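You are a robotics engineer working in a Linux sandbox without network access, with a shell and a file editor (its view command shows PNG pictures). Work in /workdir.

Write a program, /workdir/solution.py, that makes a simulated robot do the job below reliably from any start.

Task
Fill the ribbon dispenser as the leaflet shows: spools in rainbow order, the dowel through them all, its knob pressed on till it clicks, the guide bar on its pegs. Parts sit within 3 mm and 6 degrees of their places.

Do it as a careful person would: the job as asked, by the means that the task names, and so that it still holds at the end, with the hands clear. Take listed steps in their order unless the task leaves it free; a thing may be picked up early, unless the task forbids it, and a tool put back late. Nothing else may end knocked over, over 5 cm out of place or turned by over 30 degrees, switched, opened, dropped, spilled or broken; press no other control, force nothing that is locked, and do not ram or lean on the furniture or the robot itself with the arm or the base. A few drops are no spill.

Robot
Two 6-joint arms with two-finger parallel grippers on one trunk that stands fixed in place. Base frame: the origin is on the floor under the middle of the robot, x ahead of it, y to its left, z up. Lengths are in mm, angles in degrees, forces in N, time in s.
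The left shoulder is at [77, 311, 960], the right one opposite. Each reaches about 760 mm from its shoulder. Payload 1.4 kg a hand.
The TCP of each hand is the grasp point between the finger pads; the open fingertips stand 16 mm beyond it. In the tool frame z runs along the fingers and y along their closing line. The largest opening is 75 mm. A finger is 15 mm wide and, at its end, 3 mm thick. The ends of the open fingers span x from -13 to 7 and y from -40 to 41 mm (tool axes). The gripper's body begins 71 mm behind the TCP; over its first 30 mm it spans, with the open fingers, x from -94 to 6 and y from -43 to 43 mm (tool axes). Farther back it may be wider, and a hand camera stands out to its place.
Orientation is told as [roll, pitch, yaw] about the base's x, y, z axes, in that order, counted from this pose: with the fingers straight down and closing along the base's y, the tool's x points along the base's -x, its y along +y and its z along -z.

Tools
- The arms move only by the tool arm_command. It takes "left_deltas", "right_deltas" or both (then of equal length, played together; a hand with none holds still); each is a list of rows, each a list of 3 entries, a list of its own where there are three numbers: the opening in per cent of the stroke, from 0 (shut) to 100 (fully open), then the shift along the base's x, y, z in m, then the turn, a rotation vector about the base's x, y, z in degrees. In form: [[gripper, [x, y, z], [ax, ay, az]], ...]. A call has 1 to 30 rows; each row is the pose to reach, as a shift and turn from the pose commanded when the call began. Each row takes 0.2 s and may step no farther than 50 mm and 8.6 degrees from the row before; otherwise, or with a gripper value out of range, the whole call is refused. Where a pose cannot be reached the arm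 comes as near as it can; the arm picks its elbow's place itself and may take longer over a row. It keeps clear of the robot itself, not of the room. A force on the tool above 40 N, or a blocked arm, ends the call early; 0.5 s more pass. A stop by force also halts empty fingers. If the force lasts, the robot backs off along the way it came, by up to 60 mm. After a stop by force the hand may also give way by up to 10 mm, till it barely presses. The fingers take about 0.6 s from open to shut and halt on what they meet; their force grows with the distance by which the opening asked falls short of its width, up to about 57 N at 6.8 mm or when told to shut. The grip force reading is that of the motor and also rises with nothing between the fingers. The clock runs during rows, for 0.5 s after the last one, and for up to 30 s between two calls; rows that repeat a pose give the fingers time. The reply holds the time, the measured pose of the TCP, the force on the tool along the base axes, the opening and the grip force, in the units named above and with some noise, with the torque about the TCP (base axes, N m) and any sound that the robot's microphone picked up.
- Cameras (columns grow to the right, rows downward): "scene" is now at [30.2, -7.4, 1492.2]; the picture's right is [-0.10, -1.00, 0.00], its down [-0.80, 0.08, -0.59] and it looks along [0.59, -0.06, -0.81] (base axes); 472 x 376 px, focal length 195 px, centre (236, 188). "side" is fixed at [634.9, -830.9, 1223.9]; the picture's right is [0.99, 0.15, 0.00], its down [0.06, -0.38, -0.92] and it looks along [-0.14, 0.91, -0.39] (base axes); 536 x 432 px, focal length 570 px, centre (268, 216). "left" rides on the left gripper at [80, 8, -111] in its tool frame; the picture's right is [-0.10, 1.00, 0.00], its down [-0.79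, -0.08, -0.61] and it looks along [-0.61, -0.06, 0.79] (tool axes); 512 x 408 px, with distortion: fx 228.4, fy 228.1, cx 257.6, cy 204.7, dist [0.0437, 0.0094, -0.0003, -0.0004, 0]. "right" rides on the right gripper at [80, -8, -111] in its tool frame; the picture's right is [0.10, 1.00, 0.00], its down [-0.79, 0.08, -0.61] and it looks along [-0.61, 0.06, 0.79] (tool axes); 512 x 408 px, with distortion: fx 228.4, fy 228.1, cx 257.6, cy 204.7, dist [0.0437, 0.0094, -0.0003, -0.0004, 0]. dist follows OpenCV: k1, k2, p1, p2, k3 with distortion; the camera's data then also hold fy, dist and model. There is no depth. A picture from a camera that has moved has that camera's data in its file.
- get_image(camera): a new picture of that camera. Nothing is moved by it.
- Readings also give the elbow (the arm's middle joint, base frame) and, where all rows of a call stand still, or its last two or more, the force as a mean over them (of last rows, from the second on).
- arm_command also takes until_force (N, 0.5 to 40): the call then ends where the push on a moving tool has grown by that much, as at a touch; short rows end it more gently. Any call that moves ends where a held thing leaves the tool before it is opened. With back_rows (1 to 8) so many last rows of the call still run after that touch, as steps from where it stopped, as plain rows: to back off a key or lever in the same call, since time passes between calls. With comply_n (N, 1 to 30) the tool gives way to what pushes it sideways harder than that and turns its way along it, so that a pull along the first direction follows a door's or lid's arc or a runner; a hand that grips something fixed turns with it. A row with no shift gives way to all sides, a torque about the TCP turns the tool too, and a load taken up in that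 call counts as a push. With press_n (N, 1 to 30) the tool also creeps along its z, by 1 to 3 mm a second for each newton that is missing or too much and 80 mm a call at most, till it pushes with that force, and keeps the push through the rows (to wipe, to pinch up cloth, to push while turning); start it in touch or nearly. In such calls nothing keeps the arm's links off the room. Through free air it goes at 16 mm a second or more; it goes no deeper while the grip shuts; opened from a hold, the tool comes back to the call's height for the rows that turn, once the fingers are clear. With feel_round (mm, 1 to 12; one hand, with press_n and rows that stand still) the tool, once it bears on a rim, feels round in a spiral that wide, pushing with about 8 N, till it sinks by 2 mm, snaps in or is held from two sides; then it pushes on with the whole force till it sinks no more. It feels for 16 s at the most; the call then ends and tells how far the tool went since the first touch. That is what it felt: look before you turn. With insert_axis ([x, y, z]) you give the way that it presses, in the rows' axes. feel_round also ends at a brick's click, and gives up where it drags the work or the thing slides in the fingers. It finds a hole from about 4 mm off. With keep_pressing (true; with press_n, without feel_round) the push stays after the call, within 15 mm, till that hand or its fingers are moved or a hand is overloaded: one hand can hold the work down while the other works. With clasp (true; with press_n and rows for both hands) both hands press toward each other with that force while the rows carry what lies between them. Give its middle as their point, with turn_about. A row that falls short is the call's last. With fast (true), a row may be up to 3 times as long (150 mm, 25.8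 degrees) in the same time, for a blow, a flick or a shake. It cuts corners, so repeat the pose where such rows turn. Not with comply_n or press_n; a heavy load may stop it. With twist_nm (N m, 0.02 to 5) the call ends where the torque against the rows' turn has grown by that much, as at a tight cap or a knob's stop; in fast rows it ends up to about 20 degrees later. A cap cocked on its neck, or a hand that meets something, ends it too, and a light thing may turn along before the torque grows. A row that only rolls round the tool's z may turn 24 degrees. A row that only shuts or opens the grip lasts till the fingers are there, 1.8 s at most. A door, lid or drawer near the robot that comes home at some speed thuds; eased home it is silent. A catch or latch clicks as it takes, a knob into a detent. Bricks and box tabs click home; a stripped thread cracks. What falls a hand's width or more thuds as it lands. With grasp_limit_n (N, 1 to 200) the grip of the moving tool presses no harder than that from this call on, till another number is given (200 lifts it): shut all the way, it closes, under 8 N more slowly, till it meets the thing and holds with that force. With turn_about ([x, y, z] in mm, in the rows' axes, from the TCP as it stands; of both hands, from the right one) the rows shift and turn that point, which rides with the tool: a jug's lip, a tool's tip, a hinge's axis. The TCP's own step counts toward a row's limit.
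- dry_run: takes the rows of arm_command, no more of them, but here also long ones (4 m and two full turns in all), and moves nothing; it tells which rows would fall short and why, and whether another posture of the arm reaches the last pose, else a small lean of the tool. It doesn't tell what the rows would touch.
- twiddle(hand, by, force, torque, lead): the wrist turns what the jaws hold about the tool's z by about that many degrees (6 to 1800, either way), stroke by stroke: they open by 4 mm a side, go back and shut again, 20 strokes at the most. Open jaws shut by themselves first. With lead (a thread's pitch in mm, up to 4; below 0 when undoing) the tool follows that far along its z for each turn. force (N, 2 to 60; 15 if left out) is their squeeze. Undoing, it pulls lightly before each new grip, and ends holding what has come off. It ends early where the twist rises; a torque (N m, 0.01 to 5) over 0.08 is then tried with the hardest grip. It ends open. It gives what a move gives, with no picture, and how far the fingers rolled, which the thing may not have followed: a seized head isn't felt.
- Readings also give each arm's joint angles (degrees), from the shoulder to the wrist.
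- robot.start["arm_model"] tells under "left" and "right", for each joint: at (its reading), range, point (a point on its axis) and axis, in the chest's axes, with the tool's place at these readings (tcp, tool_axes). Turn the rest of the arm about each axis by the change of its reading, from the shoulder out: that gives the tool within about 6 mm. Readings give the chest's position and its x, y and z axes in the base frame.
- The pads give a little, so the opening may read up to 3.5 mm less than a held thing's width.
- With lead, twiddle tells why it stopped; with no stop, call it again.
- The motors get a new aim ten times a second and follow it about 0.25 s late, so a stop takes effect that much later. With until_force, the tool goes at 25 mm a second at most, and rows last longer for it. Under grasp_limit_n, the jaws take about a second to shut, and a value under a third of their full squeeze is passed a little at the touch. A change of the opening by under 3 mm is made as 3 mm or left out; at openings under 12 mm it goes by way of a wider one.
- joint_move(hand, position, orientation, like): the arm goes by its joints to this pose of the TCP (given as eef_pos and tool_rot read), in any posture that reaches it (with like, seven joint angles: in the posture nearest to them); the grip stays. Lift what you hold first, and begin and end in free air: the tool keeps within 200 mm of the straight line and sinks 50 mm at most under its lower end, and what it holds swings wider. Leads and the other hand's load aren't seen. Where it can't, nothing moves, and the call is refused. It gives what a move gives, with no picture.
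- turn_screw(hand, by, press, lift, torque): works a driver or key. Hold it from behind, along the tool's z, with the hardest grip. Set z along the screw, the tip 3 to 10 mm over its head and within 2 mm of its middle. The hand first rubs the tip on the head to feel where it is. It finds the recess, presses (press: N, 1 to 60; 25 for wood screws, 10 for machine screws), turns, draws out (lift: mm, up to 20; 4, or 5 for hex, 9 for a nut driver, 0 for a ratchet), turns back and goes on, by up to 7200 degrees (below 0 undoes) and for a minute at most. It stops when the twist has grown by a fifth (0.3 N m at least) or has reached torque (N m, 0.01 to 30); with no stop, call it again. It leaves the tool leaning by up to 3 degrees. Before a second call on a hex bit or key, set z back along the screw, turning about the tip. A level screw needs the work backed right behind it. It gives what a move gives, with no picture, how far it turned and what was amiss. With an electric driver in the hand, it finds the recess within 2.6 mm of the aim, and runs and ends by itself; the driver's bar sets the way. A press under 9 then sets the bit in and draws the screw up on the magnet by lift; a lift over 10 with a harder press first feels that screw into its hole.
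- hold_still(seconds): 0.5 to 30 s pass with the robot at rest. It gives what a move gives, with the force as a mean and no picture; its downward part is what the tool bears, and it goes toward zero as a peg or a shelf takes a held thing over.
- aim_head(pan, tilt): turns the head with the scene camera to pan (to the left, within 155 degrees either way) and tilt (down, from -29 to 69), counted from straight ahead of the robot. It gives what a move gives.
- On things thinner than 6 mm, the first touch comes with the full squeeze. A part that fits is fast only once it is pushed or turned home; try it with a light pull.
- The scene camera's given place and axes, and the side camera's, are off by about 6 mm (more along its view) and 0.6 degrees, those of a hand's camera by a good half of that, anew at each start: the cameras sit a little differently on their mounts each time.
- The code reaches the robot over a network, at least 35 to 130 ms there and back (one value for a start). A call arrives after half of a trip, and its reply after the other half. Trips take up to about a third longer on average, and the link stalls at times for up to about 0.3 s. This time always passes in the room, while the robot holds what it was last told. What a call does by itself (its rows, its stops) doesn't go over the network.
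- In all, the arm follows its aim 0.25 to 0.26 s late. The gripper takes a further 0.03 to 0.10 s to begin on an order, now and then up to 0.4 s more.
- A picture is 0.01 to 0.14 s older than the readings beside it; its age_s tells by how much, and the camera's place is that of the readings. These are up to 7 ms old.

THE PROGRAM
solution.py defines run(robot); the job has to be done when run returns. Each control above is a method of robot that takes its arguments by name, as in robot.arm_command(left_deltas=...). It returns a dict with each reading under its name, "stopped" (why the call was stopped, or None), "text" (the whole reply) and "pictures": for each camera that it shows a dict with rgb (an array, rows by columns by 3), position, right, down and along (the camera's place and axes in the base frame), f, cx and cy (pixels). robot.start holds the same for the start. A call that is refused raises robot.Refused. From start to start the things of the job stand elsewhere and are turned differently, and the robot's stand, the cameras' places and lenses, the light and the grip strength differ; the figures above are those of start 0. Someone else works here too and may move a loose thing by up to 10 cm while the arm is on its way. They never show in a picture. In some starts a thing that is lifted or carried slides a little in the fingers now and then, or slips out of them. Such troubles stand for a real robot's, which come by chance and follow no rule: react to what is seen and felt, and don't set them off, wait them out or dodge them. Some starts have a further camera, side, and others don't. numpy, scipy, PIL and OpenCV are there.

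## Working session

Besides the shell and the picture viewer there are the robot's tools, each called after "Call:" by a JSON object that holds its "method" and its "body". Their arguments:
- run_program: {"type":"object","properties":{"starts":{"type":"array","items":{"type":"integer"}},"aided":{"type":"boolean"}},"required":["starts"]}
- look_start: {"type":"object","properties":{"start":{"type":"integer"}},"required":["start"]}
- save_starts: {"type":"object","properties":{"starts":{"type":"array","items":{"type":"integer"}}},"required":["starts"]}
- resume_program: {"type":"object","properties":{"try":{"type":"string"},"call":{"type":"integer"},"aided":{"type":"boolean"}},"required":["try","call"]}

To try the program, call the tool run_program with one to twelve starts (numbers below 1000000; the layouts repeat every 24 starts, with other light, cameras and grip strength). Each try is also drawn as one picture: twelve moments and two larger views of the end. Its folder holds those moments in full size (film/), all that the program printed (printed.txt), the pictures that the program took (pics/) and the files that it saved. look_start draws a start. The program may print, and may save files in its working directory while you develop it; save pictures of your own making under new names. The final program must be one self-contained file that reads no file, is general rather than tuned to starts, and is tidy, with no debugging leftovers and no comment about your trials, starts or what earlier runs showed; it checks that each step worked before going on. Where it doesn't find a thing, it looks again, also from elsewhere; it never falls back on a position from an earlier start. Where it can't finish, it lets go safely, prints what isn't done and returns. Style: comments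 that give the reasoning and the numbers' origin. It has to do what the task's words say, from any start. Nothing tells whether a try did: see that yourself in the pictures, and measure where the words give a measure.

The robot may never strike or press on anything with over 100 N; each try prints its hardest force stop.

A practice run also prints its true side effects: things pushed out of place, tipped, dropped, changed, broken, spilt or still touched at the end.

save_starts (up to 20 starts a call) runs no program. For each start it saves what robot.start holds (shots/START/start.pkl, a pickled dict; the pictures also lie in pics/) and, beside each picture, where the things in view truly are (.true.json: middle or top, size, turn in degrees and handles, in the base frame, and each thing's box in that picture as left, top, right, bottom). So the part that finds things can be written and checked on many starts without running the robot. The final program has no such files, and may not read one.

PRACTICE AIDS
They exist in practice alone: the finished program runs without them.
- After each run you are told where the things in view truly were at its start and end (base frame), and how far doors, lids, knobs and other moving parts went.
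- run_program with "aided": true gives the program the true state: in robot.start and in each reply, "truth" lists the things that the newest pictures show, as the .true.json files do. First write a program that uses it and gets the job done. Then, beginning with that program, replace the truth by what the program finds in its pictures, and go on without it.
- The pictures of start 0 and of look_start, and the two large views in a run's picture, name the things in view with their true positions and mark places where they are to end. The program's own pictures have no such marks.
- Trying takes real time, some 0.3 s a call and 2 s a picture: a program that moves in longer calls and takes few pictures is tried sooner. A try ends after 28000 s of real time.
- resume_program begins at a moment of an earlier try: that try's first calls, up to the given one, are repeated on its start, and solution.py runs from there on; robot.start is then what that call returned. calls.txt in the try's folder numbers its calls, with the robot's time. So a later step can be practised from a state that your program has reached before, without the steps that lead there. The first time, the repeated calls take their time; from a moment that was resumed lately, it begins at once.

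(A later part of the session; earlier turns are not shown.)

```bash
cd /workdir && cat s/f_room.py s/g_grasps.py s/h_hands.py
```

```text
# ----------------------------------------------------------------------------------------- room

ARM_RADIUS = 45.0


def arm_balls(hand, q):
    """Balls along the upper arm and the forearm."""
    places = joint_places(hand, links(hand, q))
    centres = [places[..., i, :] + t * (places[..., i + 1, :] - places[..., i, :])
               for i, steps in ((1, (0.3, 0.55, 0.8)), (2, (0, 0.25, 0.5, 0.75)), (3, (0, 1))) for t in steps]
    return np.stack(centres, -2)


def paced(hand, path, mm=38.0, degrees=7.0):
    """Rows along a finely sampled path, evenly fast but for a soft start and end."""
    poses = tool_at(hand, path)
    steps = np.maximum(norm(np.diff(poses[:, :3, 3], axis=0)) / mm, norm(turn_of(inv(poses[:-1]) @ poses[1:])) / degrees)
    along = np.r_[0, np.cumsum(steps + 1e-9)]
    count = int(np.ceil(along[-1] + 1)) if along[-1] > 1 else 1
    pace = np.minimum(np.minimum(np.arange(count) + 1, count - np.arange(count)), 2)
    return np.transpose([np.interp(along[-1] * np.cumsum(pace) / pace.sum(), along, joint) for joint in path.T])


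def line(start, end, count):
    """Poses on the straight way from one pose to another."""
    steps = np.linspace(0, 1, count)[:, None]
    return start @ twist(steps * twist_of(inv(start) @ end))


class Room:
    """What the hands may not touch, and ways around it."""

    def __init__(self, world):
        self.world = world
        # The room's walls, the leaflet and other people's things have no model. The hands keep to the
        # convex space around what is surely free: where they began, the front of the robot well above
        # the table, and the space around the parts, which widens upward as the leaflet leans back.
        began = np.vstack([apply(world.tool(hand), gripper_balls(STROKE)[:, :3]) for hand in SIDE])
        own = [(x, y, z) for x, z in ((-150, TABLE_Z), (480, TABLE_Z + 190)) for y in (-380, 380)]
        self.free, self.walls, self.admitted = np.vstack([began, own]), None, {}
        self.widen(began, 30, 30)

    def widen(self, points, low=50, high=150):
        ring = turns(Z, range(0, 360, 45))[:, :3, 0]
        more = [(points[:, None] + low * ring - 20 * Z).reshape(-1, 3), (points[:, None] + high * ring + 180 * Z).reshape(-1, 3)]
        corners = np.vstack([self.free, *more])
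        hull = ConvexHull(np.vstack([corners, corners * [1, 1, 0] + 2000 * Z]))
        self.free, self.walls = hull.points[hull.vertices], np.unique(hull.equations.round(4), axis=0)

    def supposing(self, hand, q):
        """This room with an arm in another posture."""
        room = copy.copy(self)
        room.world = self.world.fork()
        room.world.q[hand] = q
        return room

    def admit(self, name):
        """There is room around a part, and for the dowel and the knob to come at the cradle's ends."""
        T, corners = self.world.pose(name), SHAPES[name].corners
        if norm(T[:3, 3] - self.admitted.get(name, 0)) > 15:
            self.admitted[name] = T[:3, 3]
            box = list(itertools.product(*zip(corners.min(0), corners.max(0))))
            self.widen(apply(T, box + [BORE + 340 * X, BORE - 150 * X] * (name == 'cradle')))

    def balls(self, hand, T, opening, load):
        """Centres and radii that cover a gripper and its load, given as (name, pose in the tool's frame)."""
        balls = gripper_balls(opening)
        if load:
            corners = apply(load[1], SHAPES[load[0]].skin)
            balls = np.vstack([balls, np.c_[corners, np.zeros(len(corners))]])
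        return apply(T, balls[:, :3]), balls[:, 3]

    def held(self, hand):
        name = self.world.load(hand)
        return name and (name, self.world.between(hand, name))

    def clearance(self, hand, T, opening, load=None, ignore=(), enough=30.0):
        """The least distance from anything, for each of a stack of tool poses; told up to `enough`."""
        world, other = self.world, OTHER[hand]
        centres, radii = self.balls(hand, T, opening, load)
        outer = np.flatnonzero(radii + (np.arange(len(radii)) % 16 == 0))
        walls = -(centres[:, outer] @ self.walls[:, :3].T + self.walls[:, 3]).max(-1)
        gaps = [centres[..., 2] - radii - TABLE_Z, walls - radii[outer] + 20]
        low, high = (centres - radii[:, None]).min(1) - enough, (centres + radii[:, None]).max(1) + enough
        for name, (shape, place) in world.scene().items():
            corners = apply(place, shape.corners)
            near = ((low < corners.max(0)) & (high > corners.min(0))).all(1)
            if near.any() and name not in (hand, *ignore) and world.carrier(name) not in (hand, *ignore):
                gaps.append(np.full((len(T), 1), enough))
                gap = shape.distance(apply(inv(place), centres[near]), enough + radii) - radii
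                gaps[-1][near, 0] = gap.min(1) - (5 if name == 'platform' else 0)
        if other not in ignore:
            arm, thick = arm_balls(hand, joints_at(hand, T)), ARM_RADIUS + 10
            gaps.append(world.gripper(other).distance(apply(inv(world.tool(other)), arm), enough + thick) - thick)
            for centre in arm_balls(other, world.q[other]):
                gaps += [norm(centres[:, outer] - centre) - radii[outer] - thick, norm(arm - centre) - ARM_RADIUS - thick]
        return np.minimum(np.min([gap.min(-1) for gap in gaps], 0), enough)

    def clearance_at(self, hand, q, ignore=()):
        return self.clearance(hand, self.world.tool(hand, q=q), self.world.opening[hand], self.held(hand), ignore)

    def route(self, hand, goal):
        """A path to the readings `goal`: straight in the joints, or by way of higher or random places."""
        world, start = self.world, self.world.q[hand]

        def raised(q, by):
            T = world.tool(hand, q=q)
            return np.clip(world.readings_for(hand, moved(T, by * Z + unit(FOOT[hand] - T[:3, 3]) * [by / 3, by / 3, 0])), LOW, HIGH)

        detours = [[], *([raised(start, a), raised(goal, b)] for a, b in ((30, 30), (70, 0), (0, 70), (70, 70), (140, 140)))]
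        for _ in range(60):
            via = np.clip((start + goal) / 2 + world.random.normal(size=6) * 30, LOW + 5, HIGH - 5)
            detours.append([raised(start, 50), via, raised(goal, 50)])
        ends, best, best_gap = self.clearance_at(hand, np.array([start, goal])), None, -np.inf
        for detour in detours:
            stops = [start, *detour, goal]
            path = np.vstack([np.linspace(a, b, int(np.abs(b - a).max() / 2) + 2) for a, b in zip(stops, stops[1:])])
            # Near its ends a path needs no more room than the ends have.
            places = tool_at(hand, path)[:, :3, 3]
            need = np.minimum(20, np.min([ends[i] - 2 + 0.3 * norm(places - places[i]) for i in (0, -1)], 0))
            gap = (self.clearance_at(hand, path) - need).min()
            if gap > best_gap:
                best, best_gap = path, gap
            if gap >= 0:
                break
        if best_gap < -8:
            raise Failed(f'the {hand} hand has no free way')
        return paced(hand, best)

    def views(self, hand, target, near, far):
        """Free postures in which the target stands in the part of the picture that the fingers leave clear."""
        world, count = self.world, 12000
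        aside = world.random.uniform([-0.5, -0.35, 1], [-0.1, 0.35, 1], (count, 3))
        sight = LENS[hand][:3, 3] + unit(aside) * world.random.uniform(near, far, (count, 1))
        T = pose(Rotation.random(count, world.random).as_matrix(), target) @ shift(-sight)
        T = T[(T[:, 2, 2] < 0.1) & (leeway(joints_at(hand, T)) > 3)]
        q = world.readings_for(hand, T)
        q = q[leeway(q) > 3][:400]
        return q[self.clearance_at(hand, q) > 25] if len(q) else q


# --------------------------------------------------------------------------------------- grasps

def product(*stacks):
    """All products of one pose from each stack."""
    return functools.reduce(lambda a, b: (a[:, None] @ b).reshape(-1, 4, 4), (np.reshape(stack, (-1, 4, 4)) for stack in stacks))


class Grasps:
    """Ways to hold a part that is so wide between the pads: tool poses in its frame, each with a cost."""

    def __init__(self, width, poses, costs):
        self.width, self.poses, self.costs = width, poses, costs


def pinches(width, places, leans, pads, cost=0.0):
    """Closing along y on these places, leaning toward x, with these spots (x, z) of the pads.
    A grip near the fingertips costs, as it leaves less room for a slip."""
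    poses = product(shift(places), turns(Y, leans), FLIPS, FINGERS_DOWN, shift([(-x, 0, -z) for x, z in pads]))
    return Grasps(width, poses, cost + np.resize([0.06 * max(z - 7, 0) for _, z in pads], len(poses)))


FLIPS, SPINS = turns(Z, [0, 180]), turns(X, np.arange(0, 360, 7.5))
# The turns that leave a part's look and fit unchanged, in its own frame.
SYMMETRY = {'spool': product(SPINS, FLIPS), 'dowel': SPINS, 'knob': SPINS, 'bar': FLIPS}
# A spool is taken across its diameter and near the fingertips, where they are narrower than it is.
GRASPS = {'spool': [pinches(54, [(0, 0, 0)], range(0, 61, 10), [(-2, 7), (-5, 7), (-2, 10), (-5, 10)])],
          'dowel': [pinches(22, [(2, 0, 0)], range(-60, 61, 10), [(-3, 7), (-3, 10)]),
                    pinches(9, [(x, 0, 0) for x in (-62, -85, -110)], range(-45, 46, 15), [(-3, 8), (-3, 11)], 0.5)],
          'knob': [pinches(22, [(-3, 0, 0)], range(-90, -29, 5), [(-3, 8)])],
          'bar': [pinches(16, [(x, 0, 3) for x in (0, 20, 40)], range(-50, 51, 5), [(-3, 9)])]}


class Planner:
    """Rates ways to take and to set down a part. A rating of 1 is at ease, and 0 only just possible."""

    def __init__(self, room):
        self.room, self.world = room, room.world

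    def rate(self, hand, T, stages, ignore, ease=0):
        """T holds the candidates. A stage is a shift in the base frame, a way back along the fingers,
        the opening, and what may be touched."""
        shape, T = T.shape[:-2], T.reshape(-1, 4, 4)
        left = np.flatnonzero((T[:, 2, 2] < 0.3) & (leeway(joints_at(hand, T)) > -8))
        rating, before = np.zeros(len(T)), None
        rating[left] = 1
        for by, back, opening, touched in stages:
            if not len(left):
                break
            poses = moved(T[left], by) @ shift(-back * Z)
            q = self.world.readings_for(hand, poses)
            rating[left] = np.minimum(rating[left], (leeway(q) - 2 + ease) / 10)
            poses, left = poses[rating[left] > 0], left[rating[left] > 0]
            if len(left):
                gap = self.room.clearance(hand, poses, min(opening, STROKE), None, (*touched, *ignore), 6.0)
                rating[left] = np.minimum(rating[left], (gap - 0.8 + ease) / 5)
                left = left[rating[left] > 0]
        # Of about equally easy poses, the one nearest to upright is best.
        return np.where(rating > 0, np.sqrt(np.abs(rating)) + 0.3 * (-1 - T[:, 2, 2]), -np.inf).reshape(shape)

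    def takings(self, hand, name, grasps, ignore=()):
        """For each grasp its best rating, and the tool's pose in the part's frame for that."""
        turned, width = SYMMETRY[kind(name)] @ grasps.poses[:, None], grasps.width
        stages = [(0 * Z, 0, width + 6, []), (0 * Z, 0, width, [name]), (0 * Z, 20, width + 6, []), (0 * Z, 50, width + 6, []),
                  (15 * Z, 0, width, [name]), (45 * Z, 0, width, [name])]
        ratings = self.rate(hand, self.world.pose(name) @ turned, stages, ignore)
        return ratings.max(1), turned[np.arange(len(turned)), ratings.argmax(1)]

    def settings(self, hand, name, grasps, ignore=(), ease=0):
        """For each grasp its best rating, and for that the part's pose in the cradle's frame when it is let go."""
        cradle, width = self.world.pose('cradle'), grasps.width
        seats, costs = HOMES[name] @ SYMMETRY[kind(name)], 0
        if name in RAINBOW:  # where the lower finger would meet the cradle, a spool may be let go a little early
            seats, costs = product(shift(np.outer([1, 5, 9], Z)), seats), np.repeat([0, 0.15, 0.3], len(seats))
        T = cradle @ seats @ grasps.poses[:, None]
        coming = {'dowel': [(225, 0, 40), (225, 0, 0)], 'knob': [(-45, 0, 0), (-20, 0, 0)]}.get(name, [(0, 0, 20), (0, 0, 60)])
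        stages = [(0 * Z, back, width + 5, [name]) for back in (0, 20, 45)] + [(0 * Z, 0, width, [name])]
        stages += [(cradle[:3, :3] @ by, 0, width, [name]) for by in coming]
        if name == 'dowel':
            short = self.shortfall(grasps)
            T, costs = moved(T, (short[:, None] * cradle[:3, 0])[:, None]), 0.01 * np.minimum(short, 20)[:, None]
            stages[-2:] = [(cradle[:3, :3] @ by, 0, width, [name]) for by in ((225 - short.min(), 0, 40), (225 - short.min(), 0, 0))]
        ratings = self.rate(hand, T, stages, ignore, ease) - costs
        return ratings.max(1), seats[ratings.argmax(1)]

    @staticmethod
    def shortfall(grasps):
        """How far from home the dowel is when the fingers that hold it come within 4 mm of the end plate."""
        balls = gripper_balls(grasps.width)
        points = apply(grasps.poses, balls[:, :3])
        ahead = np.where(norm(points[..., 1:]) - balls[:, 3] < 34, balls[:, 3] - points[..., 0], -np.inf)
        return np.maximum(0, ahead.max(1) - 10 + 4)


# ---------------------------------------------------------------------------------------- hands

# Places on the table within the arms' reach, for keeping track of a search.
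SPOTS = np.array([(x, y, TABLE_Z + 20.0) for x in range(120, 800, 30) for y in range(-600, 900, 30)])
# An idle hand waits in front of its own shoulder, well above the table.
PARKED = {hand: joints_at(hand, moved(FINGERS_DOWN, [230, 335 * side, 1020])) for hand, side in SIDE.items()}


class Hands:
    """Moving, looking, gripping and letting go."""

    def __init__(self, robot):
        self.rig = Rig(robot)
        self.world = self.rig.world
        self.room = Room(self.world)
        self.planner = Planner(self.room)
        self.unseen = np.ones(len(SPOTS))

    # Moving.

    def go(self, hand, path, give=7.0):
        """Follows a path, and returns by how many mm the hand fell short. The arm yields some 5 mm for
        each newton, so falling short by more than `give` means that it has met something."""
        world = self.world
        stopped, load = self.rig.follow(hand, path), world.load(hand)
        if load and world.opening[hand] < 3:
            world.lose(load)
            raise Failed(f'the {load} slipped out of the {hand} hand')
        short = norm((tool_at(hand, path[-1]) - tool_at(hand, world.q[hand]))[:3, 3])
        if stopped or short > give:
            self.rig.relax(hand)
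            raise Failed(f'the {hand} hand was held up {short:.0f} mm short' + f' ({stopped})' * bool(stopped))
        return short

    def path_through(self, hand, poses):
        """The readings for poses that begin at the present one. The joints' slack follows their way."""
        way = self.world.way[hand]
        last = self.rig.ways(hand, self.world.readings_for(hand, poses, way))[-1]
        path = self.world.readings_for(hand, poses, np.linspace(way, last, len(poses)))
        if leeway(path[-1]) < -1:
            raise Failed(f'the {hand} hand is at the end of its reach')
        return path

    def slide(self, hand, T, step=12.0, give=7.0):
        """Straight to a pose, by so many mm a row."""
        return self.go(hand, paced(hand, self.path_through(hand, line(self.world.tool(hand), T, 12)), step, step / 3), give)

    def travel(self, hand, q):
        if np.abs(q - self.world.q[hand]).max() > 1.5:
            self.go(hand, self.room.route(hand, q), 12)

    def come(self, hand, T):
        """To a pose, by whatever way is free."""
        q = self.world.readings_for(hand, T)
        if leeway(q) < -1:
            raise Failed(f'the {hand} hand is at the end of its reach')
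        self.travel(hand, q)

    def park(self, hand):
        self.travel(hand, PARKED[hand])

    def trim(self, hand, T, points, within):
        """Brings points of the tool's frame to where the pose T puts them, to within so many mm."""
        world, bias = self.world, 0
        for _ in range(5):
            if norm(apply(world.tool(hand), points) - apply(T, points)).max() < within:
                return
            q = world.readings_for(hand, T)
            self.rig.shake(hand, q + bias)
            bias = np.clip(bias + 0.5 * (q - world.q[hand]), -0.3, 0.3)

    def nod(self, hand, T, across, swing):
        """Creeps on to the pose T while the hand rocks about an axis by so many degrees, and a little about the
        other one. A round end that has caught on a hole's rim is thus swept across the middle again and again."""
        world, rows = self.world, np.arange(28)
        fade = np.clip(np.minimum(rows / 1.5, (27 - rows) / 6), 0, 1)[:, None]
        aside = np.repeat(world.random.permutation([-0.2, -0.1, 0, 0.1, 0.2]), 6)[:28]
        swings = swing * fade * (np.outer(np.sin(rows * np.pi / 3), across[0]) + np.outer(aside, across[1]))
        poses = line(world.tool(hand), T, 28)
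        poses[:, :3, :3] = turn(swings)[:, :3, :3] @ poses[:, :3, :3]
        return self.go(hand, self.path_through(hand, poses), 15)

    # Looking.

    def study(self, picture, wanted=()):
        world = self.world
        seen = world.study(picture, wanted)
        for name in seen:
            if world.carrier(name) == 'table':
                self.room.admit(name)
        spots = apply(inv(world.camera(picture.hand)), SPOTS)
        self.unseen *= 1 - 0.7 * (picture.sees(spots) & (norm(spots) < 550))
        return seen

    def look(self, hand, *wanted):
        """Takes a picture, and tells whether it shows all that is wanted."""
        return set(wanted) <= self.study(self.rig.picture(hand), wanted)

    def in_view(self, hand, q, points):
        """For each posture and point: is the point in the clear part of the picture, and how far is it?"""
        sights = apply(inv(self.world.tool(hand, q=q)), points) - LENS[hand][:3, 3]
        slopes = sights[..., :2] / np.maximum(sights[..., 2:], 1)
        return (slopes[..., 0] < 0) & (slopes[..., 0] > -0.62) & (np.abs(slopes[..., 1]) < 0.9), norm(sights)

    def search(self, names):
        """Looks over the table till the parts are found: first around where they were, or near the others."""
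        world = self.world
        self.unseen[:] = np.maximum(self.unseen, 0.5 * any(name in world.parts for name in names))
        for turn_ in range(16):
            missing = [name for name in names if not world.knows(name)]
            if not missing:
                return
            lost = [name for name in missing if name in world.parts]
            hints = [world.pose(name)[:2, 3] for name in lost or world.parts] or [(450, 100)]
            near = np.exp(-0.5 * (norm(SPOTS[:, None, :2] - hints).min(1) / (70 + 15 * turn_ if lost else 170)) ** 2)
            weights, options = self.unseen ** 2 * (near + 0.002), []
            for hand, target in itertools.product(SIDE, world.random.choice(SPOTS, 4, p=weights / weights.sum())):
                q = self.room.views(hand, target, 260, 420)
                if len(q):
                    T = world.tool(hand, q=q)
                    clear, far = self.in_view(hand, q, SPOTS)
                    # Steep views part the spools of a row best. The unknown is kept 110 mm below the gripper.
                    steep = np.clip((T[:, 2, 3:] - TABLE_Z + 100) / far - 0.45, 0, 0.35)
                    centres, radii = self.room.balls(hand, T, STROKE, self.room.held(hand))
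                    gain = (clear * (far < 520) * steep) @ weights * ((centres[..., 2] - radii).min(1) > TABLE_Z + 110)
                    gain *= (0.4 if world.load(hand) else 1) / (1 + norm(q - world.q[hand]) / 300)
                    options.append((gain.max(), hand, q[gain.argmax()]))
            gain, hand, q = max(options, key=lambda option: option[0], default=(0, None, None))
            if gain > 0:
                self.travel(hand, q)
                self.look(hand, *(missing if turn_ > 7 else lost))
        missing = [name for name in names if not world.knows(name)]
        if missing:
            raise Failed('not found: ' + ', '.join(missing))

    def viewpoint(self, hand, points, near, far, liking, busy=()):
        """The posture with the freest sight of some points, and its worth, to which liking(q, rays) adds.
        It keeps clear of the other arm's coming postures, `busy`."""
        world, other = self.world, OTHER[hand]
        q = np.vstack([world.q[hand], self.room.views(hand, points.mean(0), near, far)])
        eyes = apply(world.tool(hand, q=q), LENS[hand][:3, 3])
        clear, distance = self.in_view(hand, q, points)
        scene = {name: entry for name, entry in world.scene().items() if name != hand}
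        for i, point in enumerate(points):
            rays, arm = unit(eyes - point), arm_balls(other, world.q[other]) - point
            reach = np.clip(rays @ arm.T, 0, distance[:, i, None])
            clear[:, i] &= cast(point + 4 * rays.mean(0), rays, scene)[0] > distance[:, i] - 10
            clear[:, i] &= norm(reach[..., None] * rays[:, None] - arm).min(1) > ARM_RADIUS
        # From under 35 degrees the parts stand against things that have no model, not against the mat.
        rays = unit(points.mean(0) - eyes)
        worth = clear.mean(1) - np.maximum(distance.mean(1) - near, 0) / 500 - 5 * np.maximum(rays[:, 2] + 0.57, 0) + liking(q, rays)
        for room in [self.room] + [self.room.supposing(other, posture) for posture in busy]:
            worth -= 0.2 * np.maximum(20 - room.clearance_at(hand, q), 0)
        return q[worth.argmax()], worth.max()

    def inspect(self, name, hand=None, like=None):
        """Looks closely at a part, if possible from a posture like the given one. Tells whether it was seen."""
        world, options = self.world, []
        points = np.array([world.pose(name)[:3, 3]]) + (45 * Z if name == 'cradle' else 0)
        for hand in [hand] if hand else [hand for hand in SIDE if world.carrier(name) != hand]:
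            near = world.q[hand] if like is None else like
            q, worth = self.viewpoint(hand, points, 200, 330, lambda q, rays: -norm(q - near) / 200 - 0.4 * rays[:, 2])
            options.append((worth - 0.4 * bool(world.load(hand)), hand, q))
        _, hand, q = max(options, key=lambda option: option[0])
        self.travel(hand, q)
        return self.look(hand, name)

    def approach(self, hand, name, goal):
        """To the pose goal(), which depends on a part, and a look at that part. If the arm's errors there are
        still unsure by over 3 mm, it first looks from further off."""
        world = self.world
        q = world.readings_for(hand, goal())
        if np.trace(world.doubt(lambda x: inv(world.tool(hand, x, q)) @ world.pose(name, x))) > 4 ** 2:
            self.confirm(name, self.inspect(name, hand, q))
        self.come(hand, goal())
        self.confirm(name, self.look(hand, name))

    def confirm(self, name, seen):
        if not seen:
            self.world.misses[name] += 1
            raise Failed(f'the {name} was not seen where it was expected')

    # Gripping.

    def close_on(self, hand, name, width, grasp):
        """Grips a part; `grasp` is the tool's pose in the part's frame."""
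        world, rig = self.world, self.rig

        def goal(back=50):
            return world.pose(name) @ grasp @ shift(-back * Z)

        def gap(opening):
            return self.room.clearance(hand, np.array([goal(back) for back in (0, 20, 50)]), opening, None, [name], 6.0).min()

        openings = [min(width + extra, STROKE) for extra in (22, 16, 12, 9, 6)]
        rig.grip[hand] = max(openings, key=lambda opening: min(gap(opening), (opening - width) / 2))
        self.approach(hand, name, goal)
        for back in (22, 0):
            off = twist_of(inv(world.tool(hand)) @ goal(back + 25))
            if norm(off[:3]) > 15 or norm(off[3:]) > 10 or gap(width + 6) < -0.5:
                raise Failed(f'the {name} lies otherwise than planned')
            self.slide(hand, goal(back))
            if back:
                self.look(hand, name)
        self.trim(hand, goal(0), np.zeros((1, 3)), 3)
        if abs(rig.set_grip(hand, 0) - width + 1.5) > 3.5:
            felt = world.opening[hand]
            self.let_go(hand, width + 8)
            world.nudge(name, 5, 8)
            raise Failed(f'the fingers shut to {felt:.0f} mm on the {name}')

    def hold(self, hand, name):
        """From now on the part rides on the hand. The pads have centred it and turned it parallel to them."""
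        world = self.world
        place = world.between(hand, name)
        if name == 'bar':
            across = np.cross(place[:3, 1], Y) * np.sign(place[1, 1])
        else:
            across = np.cross(place[:3, 0], place[:3, 0] * [1, 0, 1])
        pinch = apply(place, (inv(place)[:3, 3] @ X) * X)
        place = shift(pinch * [1, 0, 1]) @ turn(np.degrees(across)) @ shift(-pinch) @ place
        lever = np.eye(6)
        lever[:3, 3:] = np.radians(np.cross(np.eye(3), place[:3, 3] - pinch * [1, 0, 1])).T
        world.put(name, hand, world.tool(hand) @ place, along(place, lever @ spread([1.5, 0.3, 1.5], [0.6, 2, 0.6]) @ lever.T))

    def take(self, hand, name, width, grasp):
        self.close_on(hand, name, width, grasp)
        self.hold(hand, name)
        self.slide(hand, moved(self.world.tool(hand), 45 * Z))

    def let_go(self, hand, opening, back=45):
        self.rig.set_grip(hand, opening)
        self.slide(hand, self.world.tool(hand) @ shift(-back * Z))
```

```bash
cd /workdir && cat s/i_job.py x/dev.py x/dowel.py x/spools.py build.py v.py ed.py; cat runs/012_start0/log.txt | tail -80
```

```text
# ------------------------------------------------------------------------------------------ job

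class Job(Hands):
    """The leaflet's steps."""

    def off_home(self, name):
        """How many mm and degrees a part is from its place in the cradle."""
        place = inv(HOMES[name]) @ self.world.between('cradle', name)
        tilt = angle(place[:3, 0] * (1 if name in ('dowel', 'knob') else np.sign(place[0, 0])), X)
        return norm(place[:3, 3]), max(tilt, angle(place[:3, 2], Z) if name == 'bar' else 0)

    def in_place(self, name):
        """A spool that isn't down in its slot lies on a divider, which is 19 mm higher."""
        if not self.world.knows(name) or self.world.carrier(name) != 'cradle':
            return False
        return (np.array(self.off_home(name)) < ((6, 9) if name in RAINBOW else (2.5, 4))).all()

    def fetch(self, name, hands=tuple(SIDE)):
        """Takes a part in a grasp with which it can also be put in."""
        options = []
        for hand, grasps in itertools.product(hands, GRASPS[kind(name)]):
            takings, poses = self.planner.takings(hand, name, grasps, [OTHER[hand]])
            if takings.max() > -np.inf:
                ratings = np.minimum(takings, self.planner.settings(hand, name, grasps, [OTHER[hand]])[0]) - grasps.costs
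                options.append((ratings.max(), hand, grasps.width, poses[ratings.argmax()]))
        rating, hand, width, grasp = max(options, key=lambda option: option[0], default=(-np.inf, None, None, None))
        if rating == -np.inf:
            raise Failed(f'no grasp for the {name}')
        self.park(OTHER[hand])
        self.take(hand, name, width, grasp)

    def seat_for(self, hand, name):
        """The best of the part's like poses in the cradle, for the way in which it is held."""
        held = Grasps(round(self.world.opening[hand] + 1.2), self.world.between(name, hand)[None], 0)
        ratings, seats = self.planner.settings(hand, name, held, [OTHER[hand]], ease=2)
        if ratings[0] == -np.inf:
            raise Failed(f'the {name} can not be put in as it is held')
        return seats[0]

    def carrying(self, hand, place):
        """The tool's pose that brings its load to a pose in the cradle's frame."""
        return self.world.pose('cradle') @ place @ self.world.between(self.world.load(hand), hand)

    def lay_spool(self, hand, name):
        world, seat = self.world, self.seat_for(hand, name)
        # On the way down it keeps to the middle between the end plate and its neighbours.
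        slot = seat[0, 3]
        walls = [-PLATE[0] - 11.1, PLATE[0] + 11.1] + [HOMES[spool][0, 3] for spool in RAINBOW if self.in_place(spool)]
        aside = sum(min([34] + [side * (wall - slot) for wall in walls if side * (wall - slot) > 0]) * side for side in (-1, 1)) / 2

        def goal(x=aside, z=BORE[2] + 64):
            return self.carrying(hand, moved(seat, [x, 0, z - seat[2, 3]]))

        self.approach(hand, 'cradle', goal)
        seat = self.seat_for(hand, name)
        try:
            self.slide(hand, goal(aside, BORE[2] + 25))
            self.look(hand, 'cradle', name)
            if abs(aside) > 1:
                self.slide(hand, goal(0, BORE[2] + 24))
            self.slide(hand, goal(0, seat[2, 3]), 8)
        except Failed:
            if world.load(hand):
                self.slide(hand, goal())
            raise
        width = world.opening[hand]
        world.put(name, 'cradle', moved(world.pose(name), (HOMES[name] - world.between('cradle', name))[2, 3] * Z), spread(2, 4))
        world.nudge('cradle', 1, 0.5)
        self.let_go(hand, width + 7)
        self.confirm(name, self.look(hand, name))
        if self.in_place(name):
            world.put(name, 'cradle', world.pose('cradle') @ HOMES[name], spread([0.6, 0.3, 0.3], 1.5))

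    def watch(self, eye, name, point, points, busy):
        """The idle hand looks at a fit. It looks across the direction in which a point of the part is least sure."""
        world = self.world
        spreads, axes = np.linalg.eigh(self.doubt_in_cradle(name, point))
        axis, weight = world.pose('cradle')[:3, 1:3] @ axes[:, 1], min(np.sqrt(spreads[1]), 1.5)
        q = self.viewpoint(eye, points, 150, 330, lambda q, rays: -weight * (rays @ axis) ** 2 - np.minimum(norm(q - world.q[eye]) / 100, 0.15), busy)[0]
        self.travel(eye, q)
        return 'cradle' in self.study(self.rig.picture(eye), ('cradle', name))

    def dowel_out(self):
        """How far the dowel still has to go."""
        return self.world.between('cradle', 'dowel')[0, 3] - HOMES['dowel'][0, 3]

    def thread_dowel(self, hand, name):
        world, eye, seat = self.world, OTHER[hand], self.seat_for(hand, name)
        tip = DOWEL_TIP * X

        def goal(out, up=0):
            return self.carrying(hand, moved(seat, [out, 0, up]))

        def watch(to):
            out = self.dowel_out()
            outside = apply(world.pose(name), np.outer([1, 0.7, 0.2], -np.clip(out + 5, 14, 204) * X))
            points = np.vstack([outside, apply(world.pose('cradle'), [[87, 11, 68], [30, 11, 65], [-20, 11, 65]])])
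            self.confirm('cradle', self.watch(eye, name, tip, points, [world.readings_for(hand, goal(at)) for at in (out, to)]))
            return self.dowel_out()

        def advance(to, nodding):
            before = self.dowel_out()
            if nodding:
                self.nod(hand, goal(to), world.pose('cradle')[:3, 1:3].T, nodding)
            else:
                self.slide(hand, goal(to), min(2 + (before - to) / 8, 8), 15)
            world.add_doubt('cradle', spread([1 + (before - to) / 5, 1, 0], [0, 0, 0.5]))
            world.nudge(name, 0.2, 0.3)
            return watch(max(to - 60, 0))

        self.look(hand, name)
        self.come(hand, goal(230, 30))
        self.look(hand, name)
        watch(200)
        self.slide(hand, goal(206))
        for _ in range(4):
            for _ in range(3):
                self.look(hand, name)
                watch(170)
                if np.trace(self.doubt_in_cradle(name, tip)) < 0.9 ** 2:
                    break
            self.slide(hand, goal(201), 4)
            self.trim(hand, goal(201), apply(world.between(hand, name), [tip]), 1)
            if advance(189, 0) < 193.5:
                break
            self.slide(hand, goal(206))
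        else:
            raise Failed('the tip did not find the hole')
        for to, past, nodding in ((175, 181, 2.5), (125, 131, 0), (75, 81, 0), (27, 33, 0), (13, 18, 1.5), (0, 2, 3)):
            for _ in range(4):
                if self.dowel_out() < past or advance(max(to, self.dowel_out() - 12) if nodding else to, nodding) < past:
                    break
                nodding = nodding or 1.5
            else:
                raise Failed(f'the dowel is stuck {self.dowel_out():.0f} mm short')
        width = world.opening[hand]
        world.put(name, 'cradle', world.pose('cradle') @ moved(HOMES[name], [self.dowel_out(), 0, -0.7]), spread([1.5, 0.3, 0.3], 0.15))
        self.let_go(hand, width + 10)
        self.look(hand, name)

    def doubt_in_cradle(self, name, point):
        """The covariance of a part's point across the dowel's line."""
        world = self.world
        return world.doubt(lambda x: inv(world.pose('cradle', x)) @ world.pose(name, x) @ shift(point))[1:, 1:]

    def fit(self, name):
        world = self.world
        for _ in range(6):
            try:
                if self.in_place(name):
                    return True
                for part in ('cradle', name):
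                    if world.misses[part] == 1 and not self.inspect(part):
                        world.lose(part)
                    self.search([part])
                if world.carrier(name) not in SIDE:
                    self.fetch(name)
                {'spool': self.lay_spool, 'dowel': self.thread_dowel}[kind(name)](world.carrier(name), name)
            except Failed as why:
                print(f'{name}: {why}')
        return self.in_place(name)

    def begin(self):
        for picture in list(self.rig.pictures.values()):
            self.study(picture)
        self.search(list(SHAPES))


import pickle,time,traceback,os,zlib,base64
np.set_printoptions(precision=2,suppress=True,linewidth=190)
NAMES={'dispenser cradle':'cradle','guide bar':'bar','end knob':'knob','spool dowel':'dowel',**{c+' satin spool':c for c in RAINBOW}}
class Logged:
    def __init__(s,robot):
        s.r=robot; s.start=robot.start; s.Refused=robot.Refused; s.log=[]; s.n=0; s.clock=0; s.truth={}
    def __getattr__(s,n):
        def f(**kw):
            r=getattr(s.r,n)(**kw); s.n+=1; s.clock=r.get('clock',s.clock)
            s.truth.update({NAMES[t['name']]:t for t in r.get('truth',[]) if t['name'] in NAMES})
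            s.log.append((s.n,n,kw,{k:v for k,v in r.items() if k!='pictures'})); 
            if n=='arm_command' and (r['stopped'] or 'sound' in r['text'].lower() or 'click' in r['text'].lower()): note('  REPLY',r['stopped'],[l for l in r['text'].split('\n') if any(k in l.lower() for k in ('sound','click','thud','heard','felt'))])
            return r
        return f
LOG=[]; LOOKS=[]; STATE={}; T0=time.time()
def note(*a):
    R=STATE['robot']; LOG.append('%3d %5.0fs '%(R.n,R.clock)+' '.join(str(x) for x in a))
def world_state(w): return copy.deepcopy({k:v for k,v in vars(w).items()})
def checkpoint(job,tag):
    st={'world':world_state(job.world),'room':{k:v for k,v in vars(job.room).items() if k!='world'},'rig':{k:v for k,v in vars(job.rig).items() if k not in('world','robot','pictures','reply')},
        'job':{k:v for k,v in vars(job).items() if k not in('world','rig','room','planner')},'n':STATE['robot'].n}
    pickle.dump(st,open(f'cp_{tag}.pkl','wb')); note('CHECKPOINT',tag)
def restore(robot,st):
    job=Job.__new__(Job); w=World.__new__(World); vars(w).update(st['world'])
    job.world=w; job.rig=Rig.__new__(Rig); vars(job.rig).update(st['rig'],world=w,robot=robot,pictures={},reply=robot.start)
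    job.room=Room.__new__(Room); vars(job.room).update(st['room'],world=w); job.planner=Planner(job.room); vars(job).update(st['job']); robot.n=st['n']
    return job
_study=World.study; _accept=World.accept; ACC=[]
def accept(w,hand,name,s):
    ACC.append('%s %.2f/%d%s'%(name[:3],s.share,s.count,'' if (k:=w.learn(hand,name,s)[2])<15 else ' !%.0f'%k)); _accept(w,hand,name,s)
def study(w,p,wanted=()):
    ACC.clear(); raw=p.rgb.astype(np.uint8); t=time.time(); before=world_state(w); seen=_study(w,p,wanted)
    note('look#%d'%len(LOOKS),p.hand[0],wanted or '',', '.join(ACC),*['MISS '+n for n in wanted if n not in seen],*['m:%s%d'%(n,k) for n,k in w.misses.items() if k],'(%.1fs)'%(time.time()-t))
    LOOKS.append(dict(hand=p.hand,png=cv2.imencode('.png',raw)[1],matrix=p.matrix,dist=p.dist,before=before,after=world_state(w),wanted=wanted,truth=dict(STATE['robot'].truth),n=STATE['robot'].n)); return seen
World.study=study; World.accept=accept
def traced(cls,name,after=None):
    f=getattr(cls,name)
    def g(s,*a,**k):
        if not after: note(name,*[x for x in a if isinstance(x,(str,int,float,list))])
        r=f(s,*a,**k)
        if after: note(name,*after(s,r,*a,**k))
        return r
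    setattr(cls,name,g)
def terr(w,hand,T):
    e=twist_of(inv(T)@w.tool(hand)); return [hand[0],'err',(T[:3,:3]@e[:3]).round(1),'%.1f°'%norm(e[3:])]
for n in 'search inspect approach close_on let_go fetch park'.split(): traced(Job,n)
traced(Job,'slide',lambda s,r,hand,T,*a,**k: terr(s.world,hand,T)+['F',s.rig.force(hand)])
traced(Rig,'shake',lambda s,r,hand,q,*a,**k: [hand[0],'dq',(s.world.q[hand]-q).round(2),(tool_at(hand,s.world.q[hand])-tool_at(hand,q))[:3,3].round(1)])
traced(Rig,'set_grip',lambda s,r,hand,o,**k: [hand[0],o,'->',r])
traced(Job,'seat_for',lambda s,r,hand,name: [name,'held',twist_of(s.world.between(hand,name))[:3].round(1),'axis',s.world.between(hand,name)[:3,0].round(2),'seat',r[:3,3].round(0)])
_print=print
def print(*a): _print(*a); note('PRINT',*a)
def run(robot):
    robot=Logged(robot); STATE['robot']=robot; job=None
    try:
        job=restore(robot,pickle.loads(zlib.decompress(base64.b85decode(RESUME)))) if RESUME else Job(robot)
        experiment(job,robot)
    except Exception: print(traceback.format_exc())
    finally:
        if job: checkpoint(job,'end')
        open('log.txt','w').write('\n'.join(LOG)+'\n'); pickle.dump(LOOKS,open('looks.pkl','wb')); pickle.dump(robot.log,open('log.pkl','wb')); pickle.dump(MOVES,open('moves.pkl','wb'))
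        _print('real %.0fs, %d looks, %d calls'%(time.time()-T0,len(LOOKS),robot.n))
MOVES=[]; _command=Rig.command
def command(s,aims,ways,**k):
    r=_command(s,aims,ways,**k); w=s.world
    for h in ways:
        MOVES.append(dict(n=STATE['robot'].n,hand=h,cmd=joints_at(h,aims[h][-1]),rows=len(aims[h]),way=ways[h],q=w.q[h].copy(),load=w.load(h),held=w.between(h,w.load(h)) if w.load(h) else None,path=joints_at(h,aims[h])))
    return r
Rig.command=command
traced(Job,'nod',lambda s,r,hand,T,*a,**k: terr(s.world,hand,T))
def fitstate(job,r,eye,name,point,*a):
    w=job.world; D=w.between('cradle',name); t=STATE['robot'].truth; out=[name,'out %.1f'%(D[0,3]-HOMES[name][0,3]),'org',(D[:3,3]-HOMES[name][:3,3])[1:].round(1),'tip',(apply(D,point)-HOMES[name][:3,3])[1:].round(1),'sd',np.sqrt(np.diag(job.doubt_in_cradle(name,point))).round(2),'cradle',w.pose('cradle')[:2,3].round(1)]
    if name in t and 'cradle' in t:
        C=turn(t['cradle']['yaw']*Z,[*t['cradle']['centre'][:2],740]); out+=['TRUE',(apply(inv(C),t[name]['centre'])-HOMES[name][:3,3]+(98*X if name=='dowel' else 0)).round(1)]
    return out
traced(Job,'watch',fitstate)
def experiment(job,robot):
    w=job.world
    for n in RAINBOW: w.put(n,'cradle',w.pose('cradle')@HOMES[n],spread([.6,.3,.3],1.5))
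    job.fetch('dowel'); hand=w.carrier('dowel'); eye=OTHER[hand]
    class Done(Exception): pass
    put=w.put
    def stop(*a): raise Done
    w.put=lambda n,c,*a: stop() if (n,c)==('dowel','cradle') else put(n,c,*a)
    try: job.thread_dowel(hand,'dowel')
    except Done: pass
    except Failed as e: print(e)
    del w.put
    seat=job.seat_for(hand,'dowel')
    def goal(out): return job.carrying(hand,moved(seat,[out,0,0]))
    def see():
        w.add_doubt('cradle',spread([4,1,0],[0,0,0.5])); job.look(eye,'cradle'); s=fitstate(job,0,eye,'dowel',DOWEL_TIP*X); note(*s); return job.dowel_out()
    for A in (3,2,4,3,2,4,3,2,4):
        job.slide(hand,goal(13),4,15); c=w.pose('cradle')[:3,3].copy()
        job.nod(hand,goal(1),w.pose('cradle')[:3,1:3].T,A); o=see(); print('trial',A,'out %.1f drag %.1f'%(o,norm(w.pose('cradle')[:3,3]-c)))
        if w.pose('cradle')[1,3]>105: break
def experiment(job,robot):
    print(os.path.exists('/workdir/core.py'),os.getcwd(),os.cpu_count())
    job.begin(); checkpoint(job,'found')
    for n in RAINBOW:
        ok=job.fit(n); print(n,ok,np.round(job.off_home(n),1)); checkpoint(job,n)
        if not ok: break
import glob,sys,zlib,base64
args=sys.argv[1:]; cp=[a for a in args if a.endswith('.pkl')]; extra=[a for a in args if a.endswith('.py')]
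src=''.join(open(f).read() for f in sorted(glob.glob('/workdir/s/[a-y]_*.py')))
if extra:
    src+=''.join('\n\n'+open(f).read() for f in ['/workdir/x/dev.py']+extra)
    src+='\nRESUME=%r\n'%(base64.b85encode(zlib.compress(open(cp[0],'rb').read())) if cp else None)
    if cp:
        import pickle; print('resume at call',pickle.load(open(cp[0],'rb'))['n'])
else: src+=open('/workdir/s/z_run.py').read()
open('/workdir/solution.py','w').write(src.rstrip('\n')+'\n'); compile(src,'solution.py','exec'); print(src.count('\n'),'lines')
"""v.py run look,look,... [cols] [scale] : overlays of the logged looks"""
from core import *
def looks(run): return pickle.load(open(glob.glob(f'runs/{run}*/looks.pkl')[0],'rb'))
def load(L,when='after'):
    w=World.__new__(World); vars(w).update(copy.deepcopy(L[when]))
    p=Picture(L['hand'],dict(rgb=cv2.imdecode(L['png'],1),f=1,cx=0,cy=0)); p.matrix,p.dist=L['matrix'],L['dist']
    return w,p
def overlay(L,S=2,when='after'):
    w,p=load(L,when); w.develop(p); return draw(w,p,S,False)
if __name__=='__main__':
    LL=looks(sys.argv[1]); ims=[]
    for k in sys.argv[2].split(','):
        raw=k.endswith('r'); k=int(k.rstrip('r'))
        im=cv2.resize(cv2.imdecode(LL[k]['png'],1)[...,::-1],None,fx=2,fy=2,interpolation=cv2.INTER_CUBIC) if raw else overlay(LL[k])
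        if len(sys.argv)>5:
            x,y,s=map(int,sys.argv[5].split(',')); im=cv2.resize(im[2*y:2*y+int(1.6*s),2*x:2*x+2*s],(1024,816),interpolation=cv2.INTER_CUBIC)
        im=np.ascontiguousarray(im); cv2.putText(im,str(k),(8,36),0,1.2,(0,255,255),2); ims.append(im)
    mont(ims,'pics/g.png',int(sys.argv[3]) if len(sys.argv)>3 else 2,float(sys.argv[4]) if len(sys.argv)>4 else 1.5)
def sub(f,*pairs):
    f='/workdir/'+f; s=open(f).read()
    for a,b in pairs:
        assert s.count(a)==1,(f,a,s.count(a)); s=s.replace(a,b)
    open(f,'w').write(s)
def between(f,a,b,new):
    f='/workdir/'+f; s=open(f).read(); assert s.count(a)==1,(a,s.count(a)); i=s.index(a); j=s.index(b,i+1) if b else len(s)
    open(f,'w').write(s[:i]+new+s[j:])
173   381s slide r err [-1.2  0.3  0.4] 0.3° F [-0.8  0.6 -0.3]
174   384s shake r dq [ 0.04 -0.14  0.04  0.09  0.04 -0.18] [-0.1  0.1  0.8]
175   387s shake r dq [-0.02 -0.01  0.32 -0.15 -0.05 -0.04] [-1.5 -0.2 -1.1]
176   390s shake r dq [-0.07  0.08  0.2   0.06 -0.   -0.15] [-1.7 -0.7 -1.3]
177   393s shake r dq [ 0.01  0.12  0.18 -0.   -0.03 -0.04] [-1.5  0.  -1.5]
178   395s slide r err [-0.4 -0.6 -0.2] 0.2° F [-0.2  0.3  0.3]
182   404s look#7 l ('cradle', 'dowel') cra 0.91/173, red 0.89/38, ora 0.85/40, yel 0.88/40, gre 0.95/38, blu 0.93/41, pur 1.00/22, bar 0.98/194, dow 0.54/140 (1.4s)
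182   404s watch dowel out 189.6 org [-0.7 -0.6] tip [-0.9 -1.4] sd [0.68 0.51] cradle [545.9  47. ] TRUE [189.2  -0.   -0.2]
183   412s nod r err [-1.5 -0.6 -0.7] 0.5°
184   412s look#8 l ('cradle', 'dowel') cra 0.93/176, red 0.87/31, ora 0.86/37, yel 0.84/38, gre 0.94/35, blu 0.95/40, pur 1.00/22, bar 0.99/194 !125, dow 0.57/124, kno 1.00/15 (1.6s)
184   412s watch dowel out 177.8 org [ 6.8 -0.8] tip [ 1.5 -3.1] sd [0.79 0.61] cradle [543.5  47. ] TRUE [178.3   4.1  -0.2]
185   416s slide r err [ 0.6 -0.2 -0.2] 0.4° F [ 1.3 -0.5 -0.8]
187   419s look#9 l ('cradle', 'dowel') cra 0.96/157, red 1.00/27, ora 0.86/28, yel 0.91/33, gre 0.93/29, blu 1.00/33, pur 1.00/22, bar 0.98/114, dow 0.68/81 (2.3s)
187   419s watch dowel out 125.4 org [ 1.  -0.6] tip [ 0.6 -1.2] sd [0.98 0.62] cradle [543.5  47.5] TRUE [126.1  -0.3  -0.2]
188   423s slide r err [ 0.2 -0.4 -0.2] 0.3° F [-1.  -0.4  1.5]
189   423s look#10 l ('cradle', 'dowel') cra 0.95/146, red 0.96/25, ora 0.93/30, yel 0.85/33, gre 0.93/30, blu 1.00/34, pur 1.00/22, bar 0.94/117, dow 0.92/38 (2.0s)
189   423s watch dowel out 75.2 org [ 0.7 -0.3] tip [ 0.3 -1.4] sd [1.13 0.84] cradle [543.4  47.4] TRUE [75.8 -0.9  0.8]
190   428s slide r err [-0.4 -1.7 -0.6] 0.4° F [-1.8 -1.5 -0.2]
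195   443s look#11 l ('cradle', 'dowel') cra 0.92/155, ora 0.81/26, yel 0.54/48, gre 0.75/88, blu 0.86/72 !16, pur 0.95/66, bar 0.99/164, dow 0.62/24 (2.1s)
195   443s watch dowel out 28.7 org [ 0.2 -0.5] tip [-0.1 -1.3] sd [1.27 1.18] cradle [543.1  48.5] TRUE [28.6 -1.4 -0.2]
196   452s nod r err [-1.2 -1.1 -1.2] 0.4°
198   455s look#12 l ('cradle', 'dowel') cra 0.78/143, red 0.86/22, ora 0.85/59, yel 0.86/58, gre 0.91/57, blu 0.73/93, pur 0.84/69, bar 0.99/193 !23 MISS dowel (1.9s)
198   455s watch dowel out 17.8 org [-0.7 -1.1] tip [-1.  -1.6] sd [1.38 1.63] cradle [543.4  48.2] TRUE [19.2 -1.4 -0.2]
199   463s nod r err [-2.3 -2.2 -0.1] 0.7°
203   472s look#13 l ('cradle', 'dowel') cra 0.84/190, red 0.97/34, ora 0.95/37, yel 0.87/31, gre 0.88/34, blu 0.93/29, pur 0.93/29, bar 0.69/155 MISS dowel (1.7s)
203   472s watch dowel out 9.5 org [ 0.5 -0.3] tip [ 3.1 -2.6] sd [1.5 2. ] cradle [541.4  49.7] TRUE [10.3 -0.  -0.2]
204   480s nod r err [-0.4 -3.2 -0. ] 0.5°
205   480s look#14 l ('cradle', 'dowel') cra 0.84/200, red 0.90/30, ora 1.00/35, yel 0.92/36, gre 0.94/31, blu 0.93/29, pur 0.96/27, bar 0.68/153 MISS dowel (1.5s)
205   480s watch dowel out 10.2 org [ 0.1 -0.1] tip [ 2.1 -1. ] sd [1.59 2.24] cradle [543.5  55.8] TRUE [11.3  0.3  0.8]
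206   489s nod r err [-0.9 -3.1 -0.5] 0.7°
207   489s look#15 l ('cradle', 'dowel') cra 0.85/186, red 0.97/35, ora 0.97/39, yel 0.97/33, gre 0.93/29, blu 0.93/29, pur 1.00/29, bar 0.71/154 MISS dowel (1.4s)
207   489s watch dowel out 10.3 org [ 0.5 -0.5] tip [ 2.7 -2.6] sd [1.69 2.48] cradle [544.7  62.1] TRUE [10.3 -0.  -0.2]
208   497s nod r err [-0.4 -3.3 -0.2] 0.7°
209   497s look#16 l ('cradle', 'dowel') cra 0.87/175, red 0.93/46, ora 0.96/45, yel 0.97/34, gre 0.92/37, blu 0.94/31, pur 0.96/25, bar 0.71/156 MISS dowel (1.1s)
209   497s watch dowel out 10.7 org [ 0.4 -0.2] tip [ 2.1 -2.3] sd [1.78 2.69] cradle [546.7  68.7] TRUE [10.5 -0.3  0.8]
209   497s PRINT the dowel is stuck 11 mm short
209   497s seat_for dowel held [-5.2 -0.1  7.1] axis [ 0.94  0.01 -0.33] seat [102.  11.  37.]
210   500s slide r err [ 1.1 -0.1 -1.1] 0.4° F [ 0.3 -0.1  0.1]
211   507s nod r err [-0.3 -2.9 -0. ] 0.7°
212   507s look#17 l ('cradle',) cra 0.90/166, red 0.87/52, ora 0.98/44, yel 1.00/35, gre 0.97/38, blu 0.93/29, pur 0.91/32, bar 0.75/155 (1.4s)
212   507s dowel out 9.9 org [-0.1 -0.1] tip [ 3.5 -2.2] sd [1.79 2.78] cradle [547.9  74.1] TRUE [10.2  0.7 -0.2]
212   507s PRINT trial 3 out 9.9 drag 5.6
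213   510s slide r err [ 1.   0.  -1.3] 0.6° F [ 0.7  0.7 -0.1]
214   516s nod r err [ 0.7 -4.3  1.1] 1.0°
215   516s look#18 l ('cradle',) cra 0.82/155, red 0.90/49, ora 0.94/52, yel 0.82/40, gre 0.94/36, blu 0.93/30, pur 0.96/26, bar 0.73/154 (1.1s)
215   516s dowel out 10.4 org [1.1 1. ] tip [ 3.7 -2.2] sd [1.79 2.81] cradle [549.6  79.1] TRUE [10.7 -0.5 -0.2]
215   516s PRINT trial 2 out 10.4 drag 5.2
216   518s slide r err [ 0.2  0.2 -0.9] 0.4° F [-1.1 -0.4  0.4]
217   525s nod r err [-0.6 -3.2 -0.4] 0.6°
218   525s look#19 l ('cradle',) cra 0.87/145, red 0.84/45, ora 1.00/57, yel 0.82/44, gre 0.97/37, blu 0.97/30, pur 0.82/33, bar 0.77/152 (1.3s)
218   525s dowel out 10.9 org [ 0.  -0.4] tip [ 2.6 -2.2] sd [1.79 2.83] cradle [550.9  85. ] TRUE [10.7 -0.5  0.8]
218   525s PRINT trial 4 out 10.9 drag 6.1
219   528s slide r err [ 0.8 -0.3 -1.3] 0.5° F [ 0.3  0.7 -0.1]
220   534s nod r err [ 0.9 -2.7  0. ] 0.8°
221   534s look#20 l ('cradle',) cra 0.88/141, red 0.91/34, ora 0.95/66, yel 0.91/43, gre 0.94/35, blu 1.00/27, pur 0.93/29, bar 0.76/152 (1.2s)
221   534s dowel out 10.1 org [ 0.6 -0. ] tip [ 2.7 -2.6] sd [1.8  2.84] cradle [553.1  90.9] TRUE [10.6  0.2 -0.2]
221   534s PRINT trial 3 out 10.1 drag 6.3
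222   537s slide r err [ 1.2 -0.5 -1.4] 0.5° F [ 0.8  1.1 -0.1]
223   543s nod r err [ 0.3 -2.7 -0.2] 0.4°
224   543s look#21 l ('cradle',) cra 0.87/141, red 0.93/27, ora 0.95/66, yel 0.80/51, gre 0.95/40, blu 0.94/31, pur 0.94/31, bar 0.76/152 (1.1s)
224   543s dowel out 9.8 org [-0.  -0.3] tip [ 3.  -1.4] sd [1.81 2.85] cradle [554.7  96.4] TRUE [ 9.9 -1.1 -0.2]
224   543s PRINT trial 2 out 9.8 drag 5.7
225   546s slide r err [ 0.5 -0.4 -1.1] 0.3° F [ 0.6  0.4 -1.1]
225   546s PRINT Traceback (most recent call last):
  File "solution.py", line 1782, in run
    experiment(job,robot)
    ~~~~~~~~~~^^^^^^^^^^^
  File "solution.py", line 1822, in experiment
    job.nod(hand,goal(1),w.pose('cradle')[:3,1:3].T,A); o=see(); print('trial',A,'out %.1f drag %.1f'%(o,norm(w.pose('cradle')[:3,3]-c)))
    ~~~~~~~^^^^^^^^^^^^^^^^^^^^^^^^^^^^^^^^^^^^^^^^^^^
  File "solution.py", line 1765, in g
    r=f(s,*a,**k)
  File "solution.py", line 1401, in nod
    return self.go(hand, self.path_through(hand, poses), 15)
                         ~~~~~~~~~~~~~~~~~^^^^^^^^^^^^^
  File "solution.py", line 1361, in path_through
    raise Failed(f'the {hand} hand is at the end of its reach')
<run_path>.Failed: the right hand is at the end of its reach

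225   546s CHECKPOINT end
```

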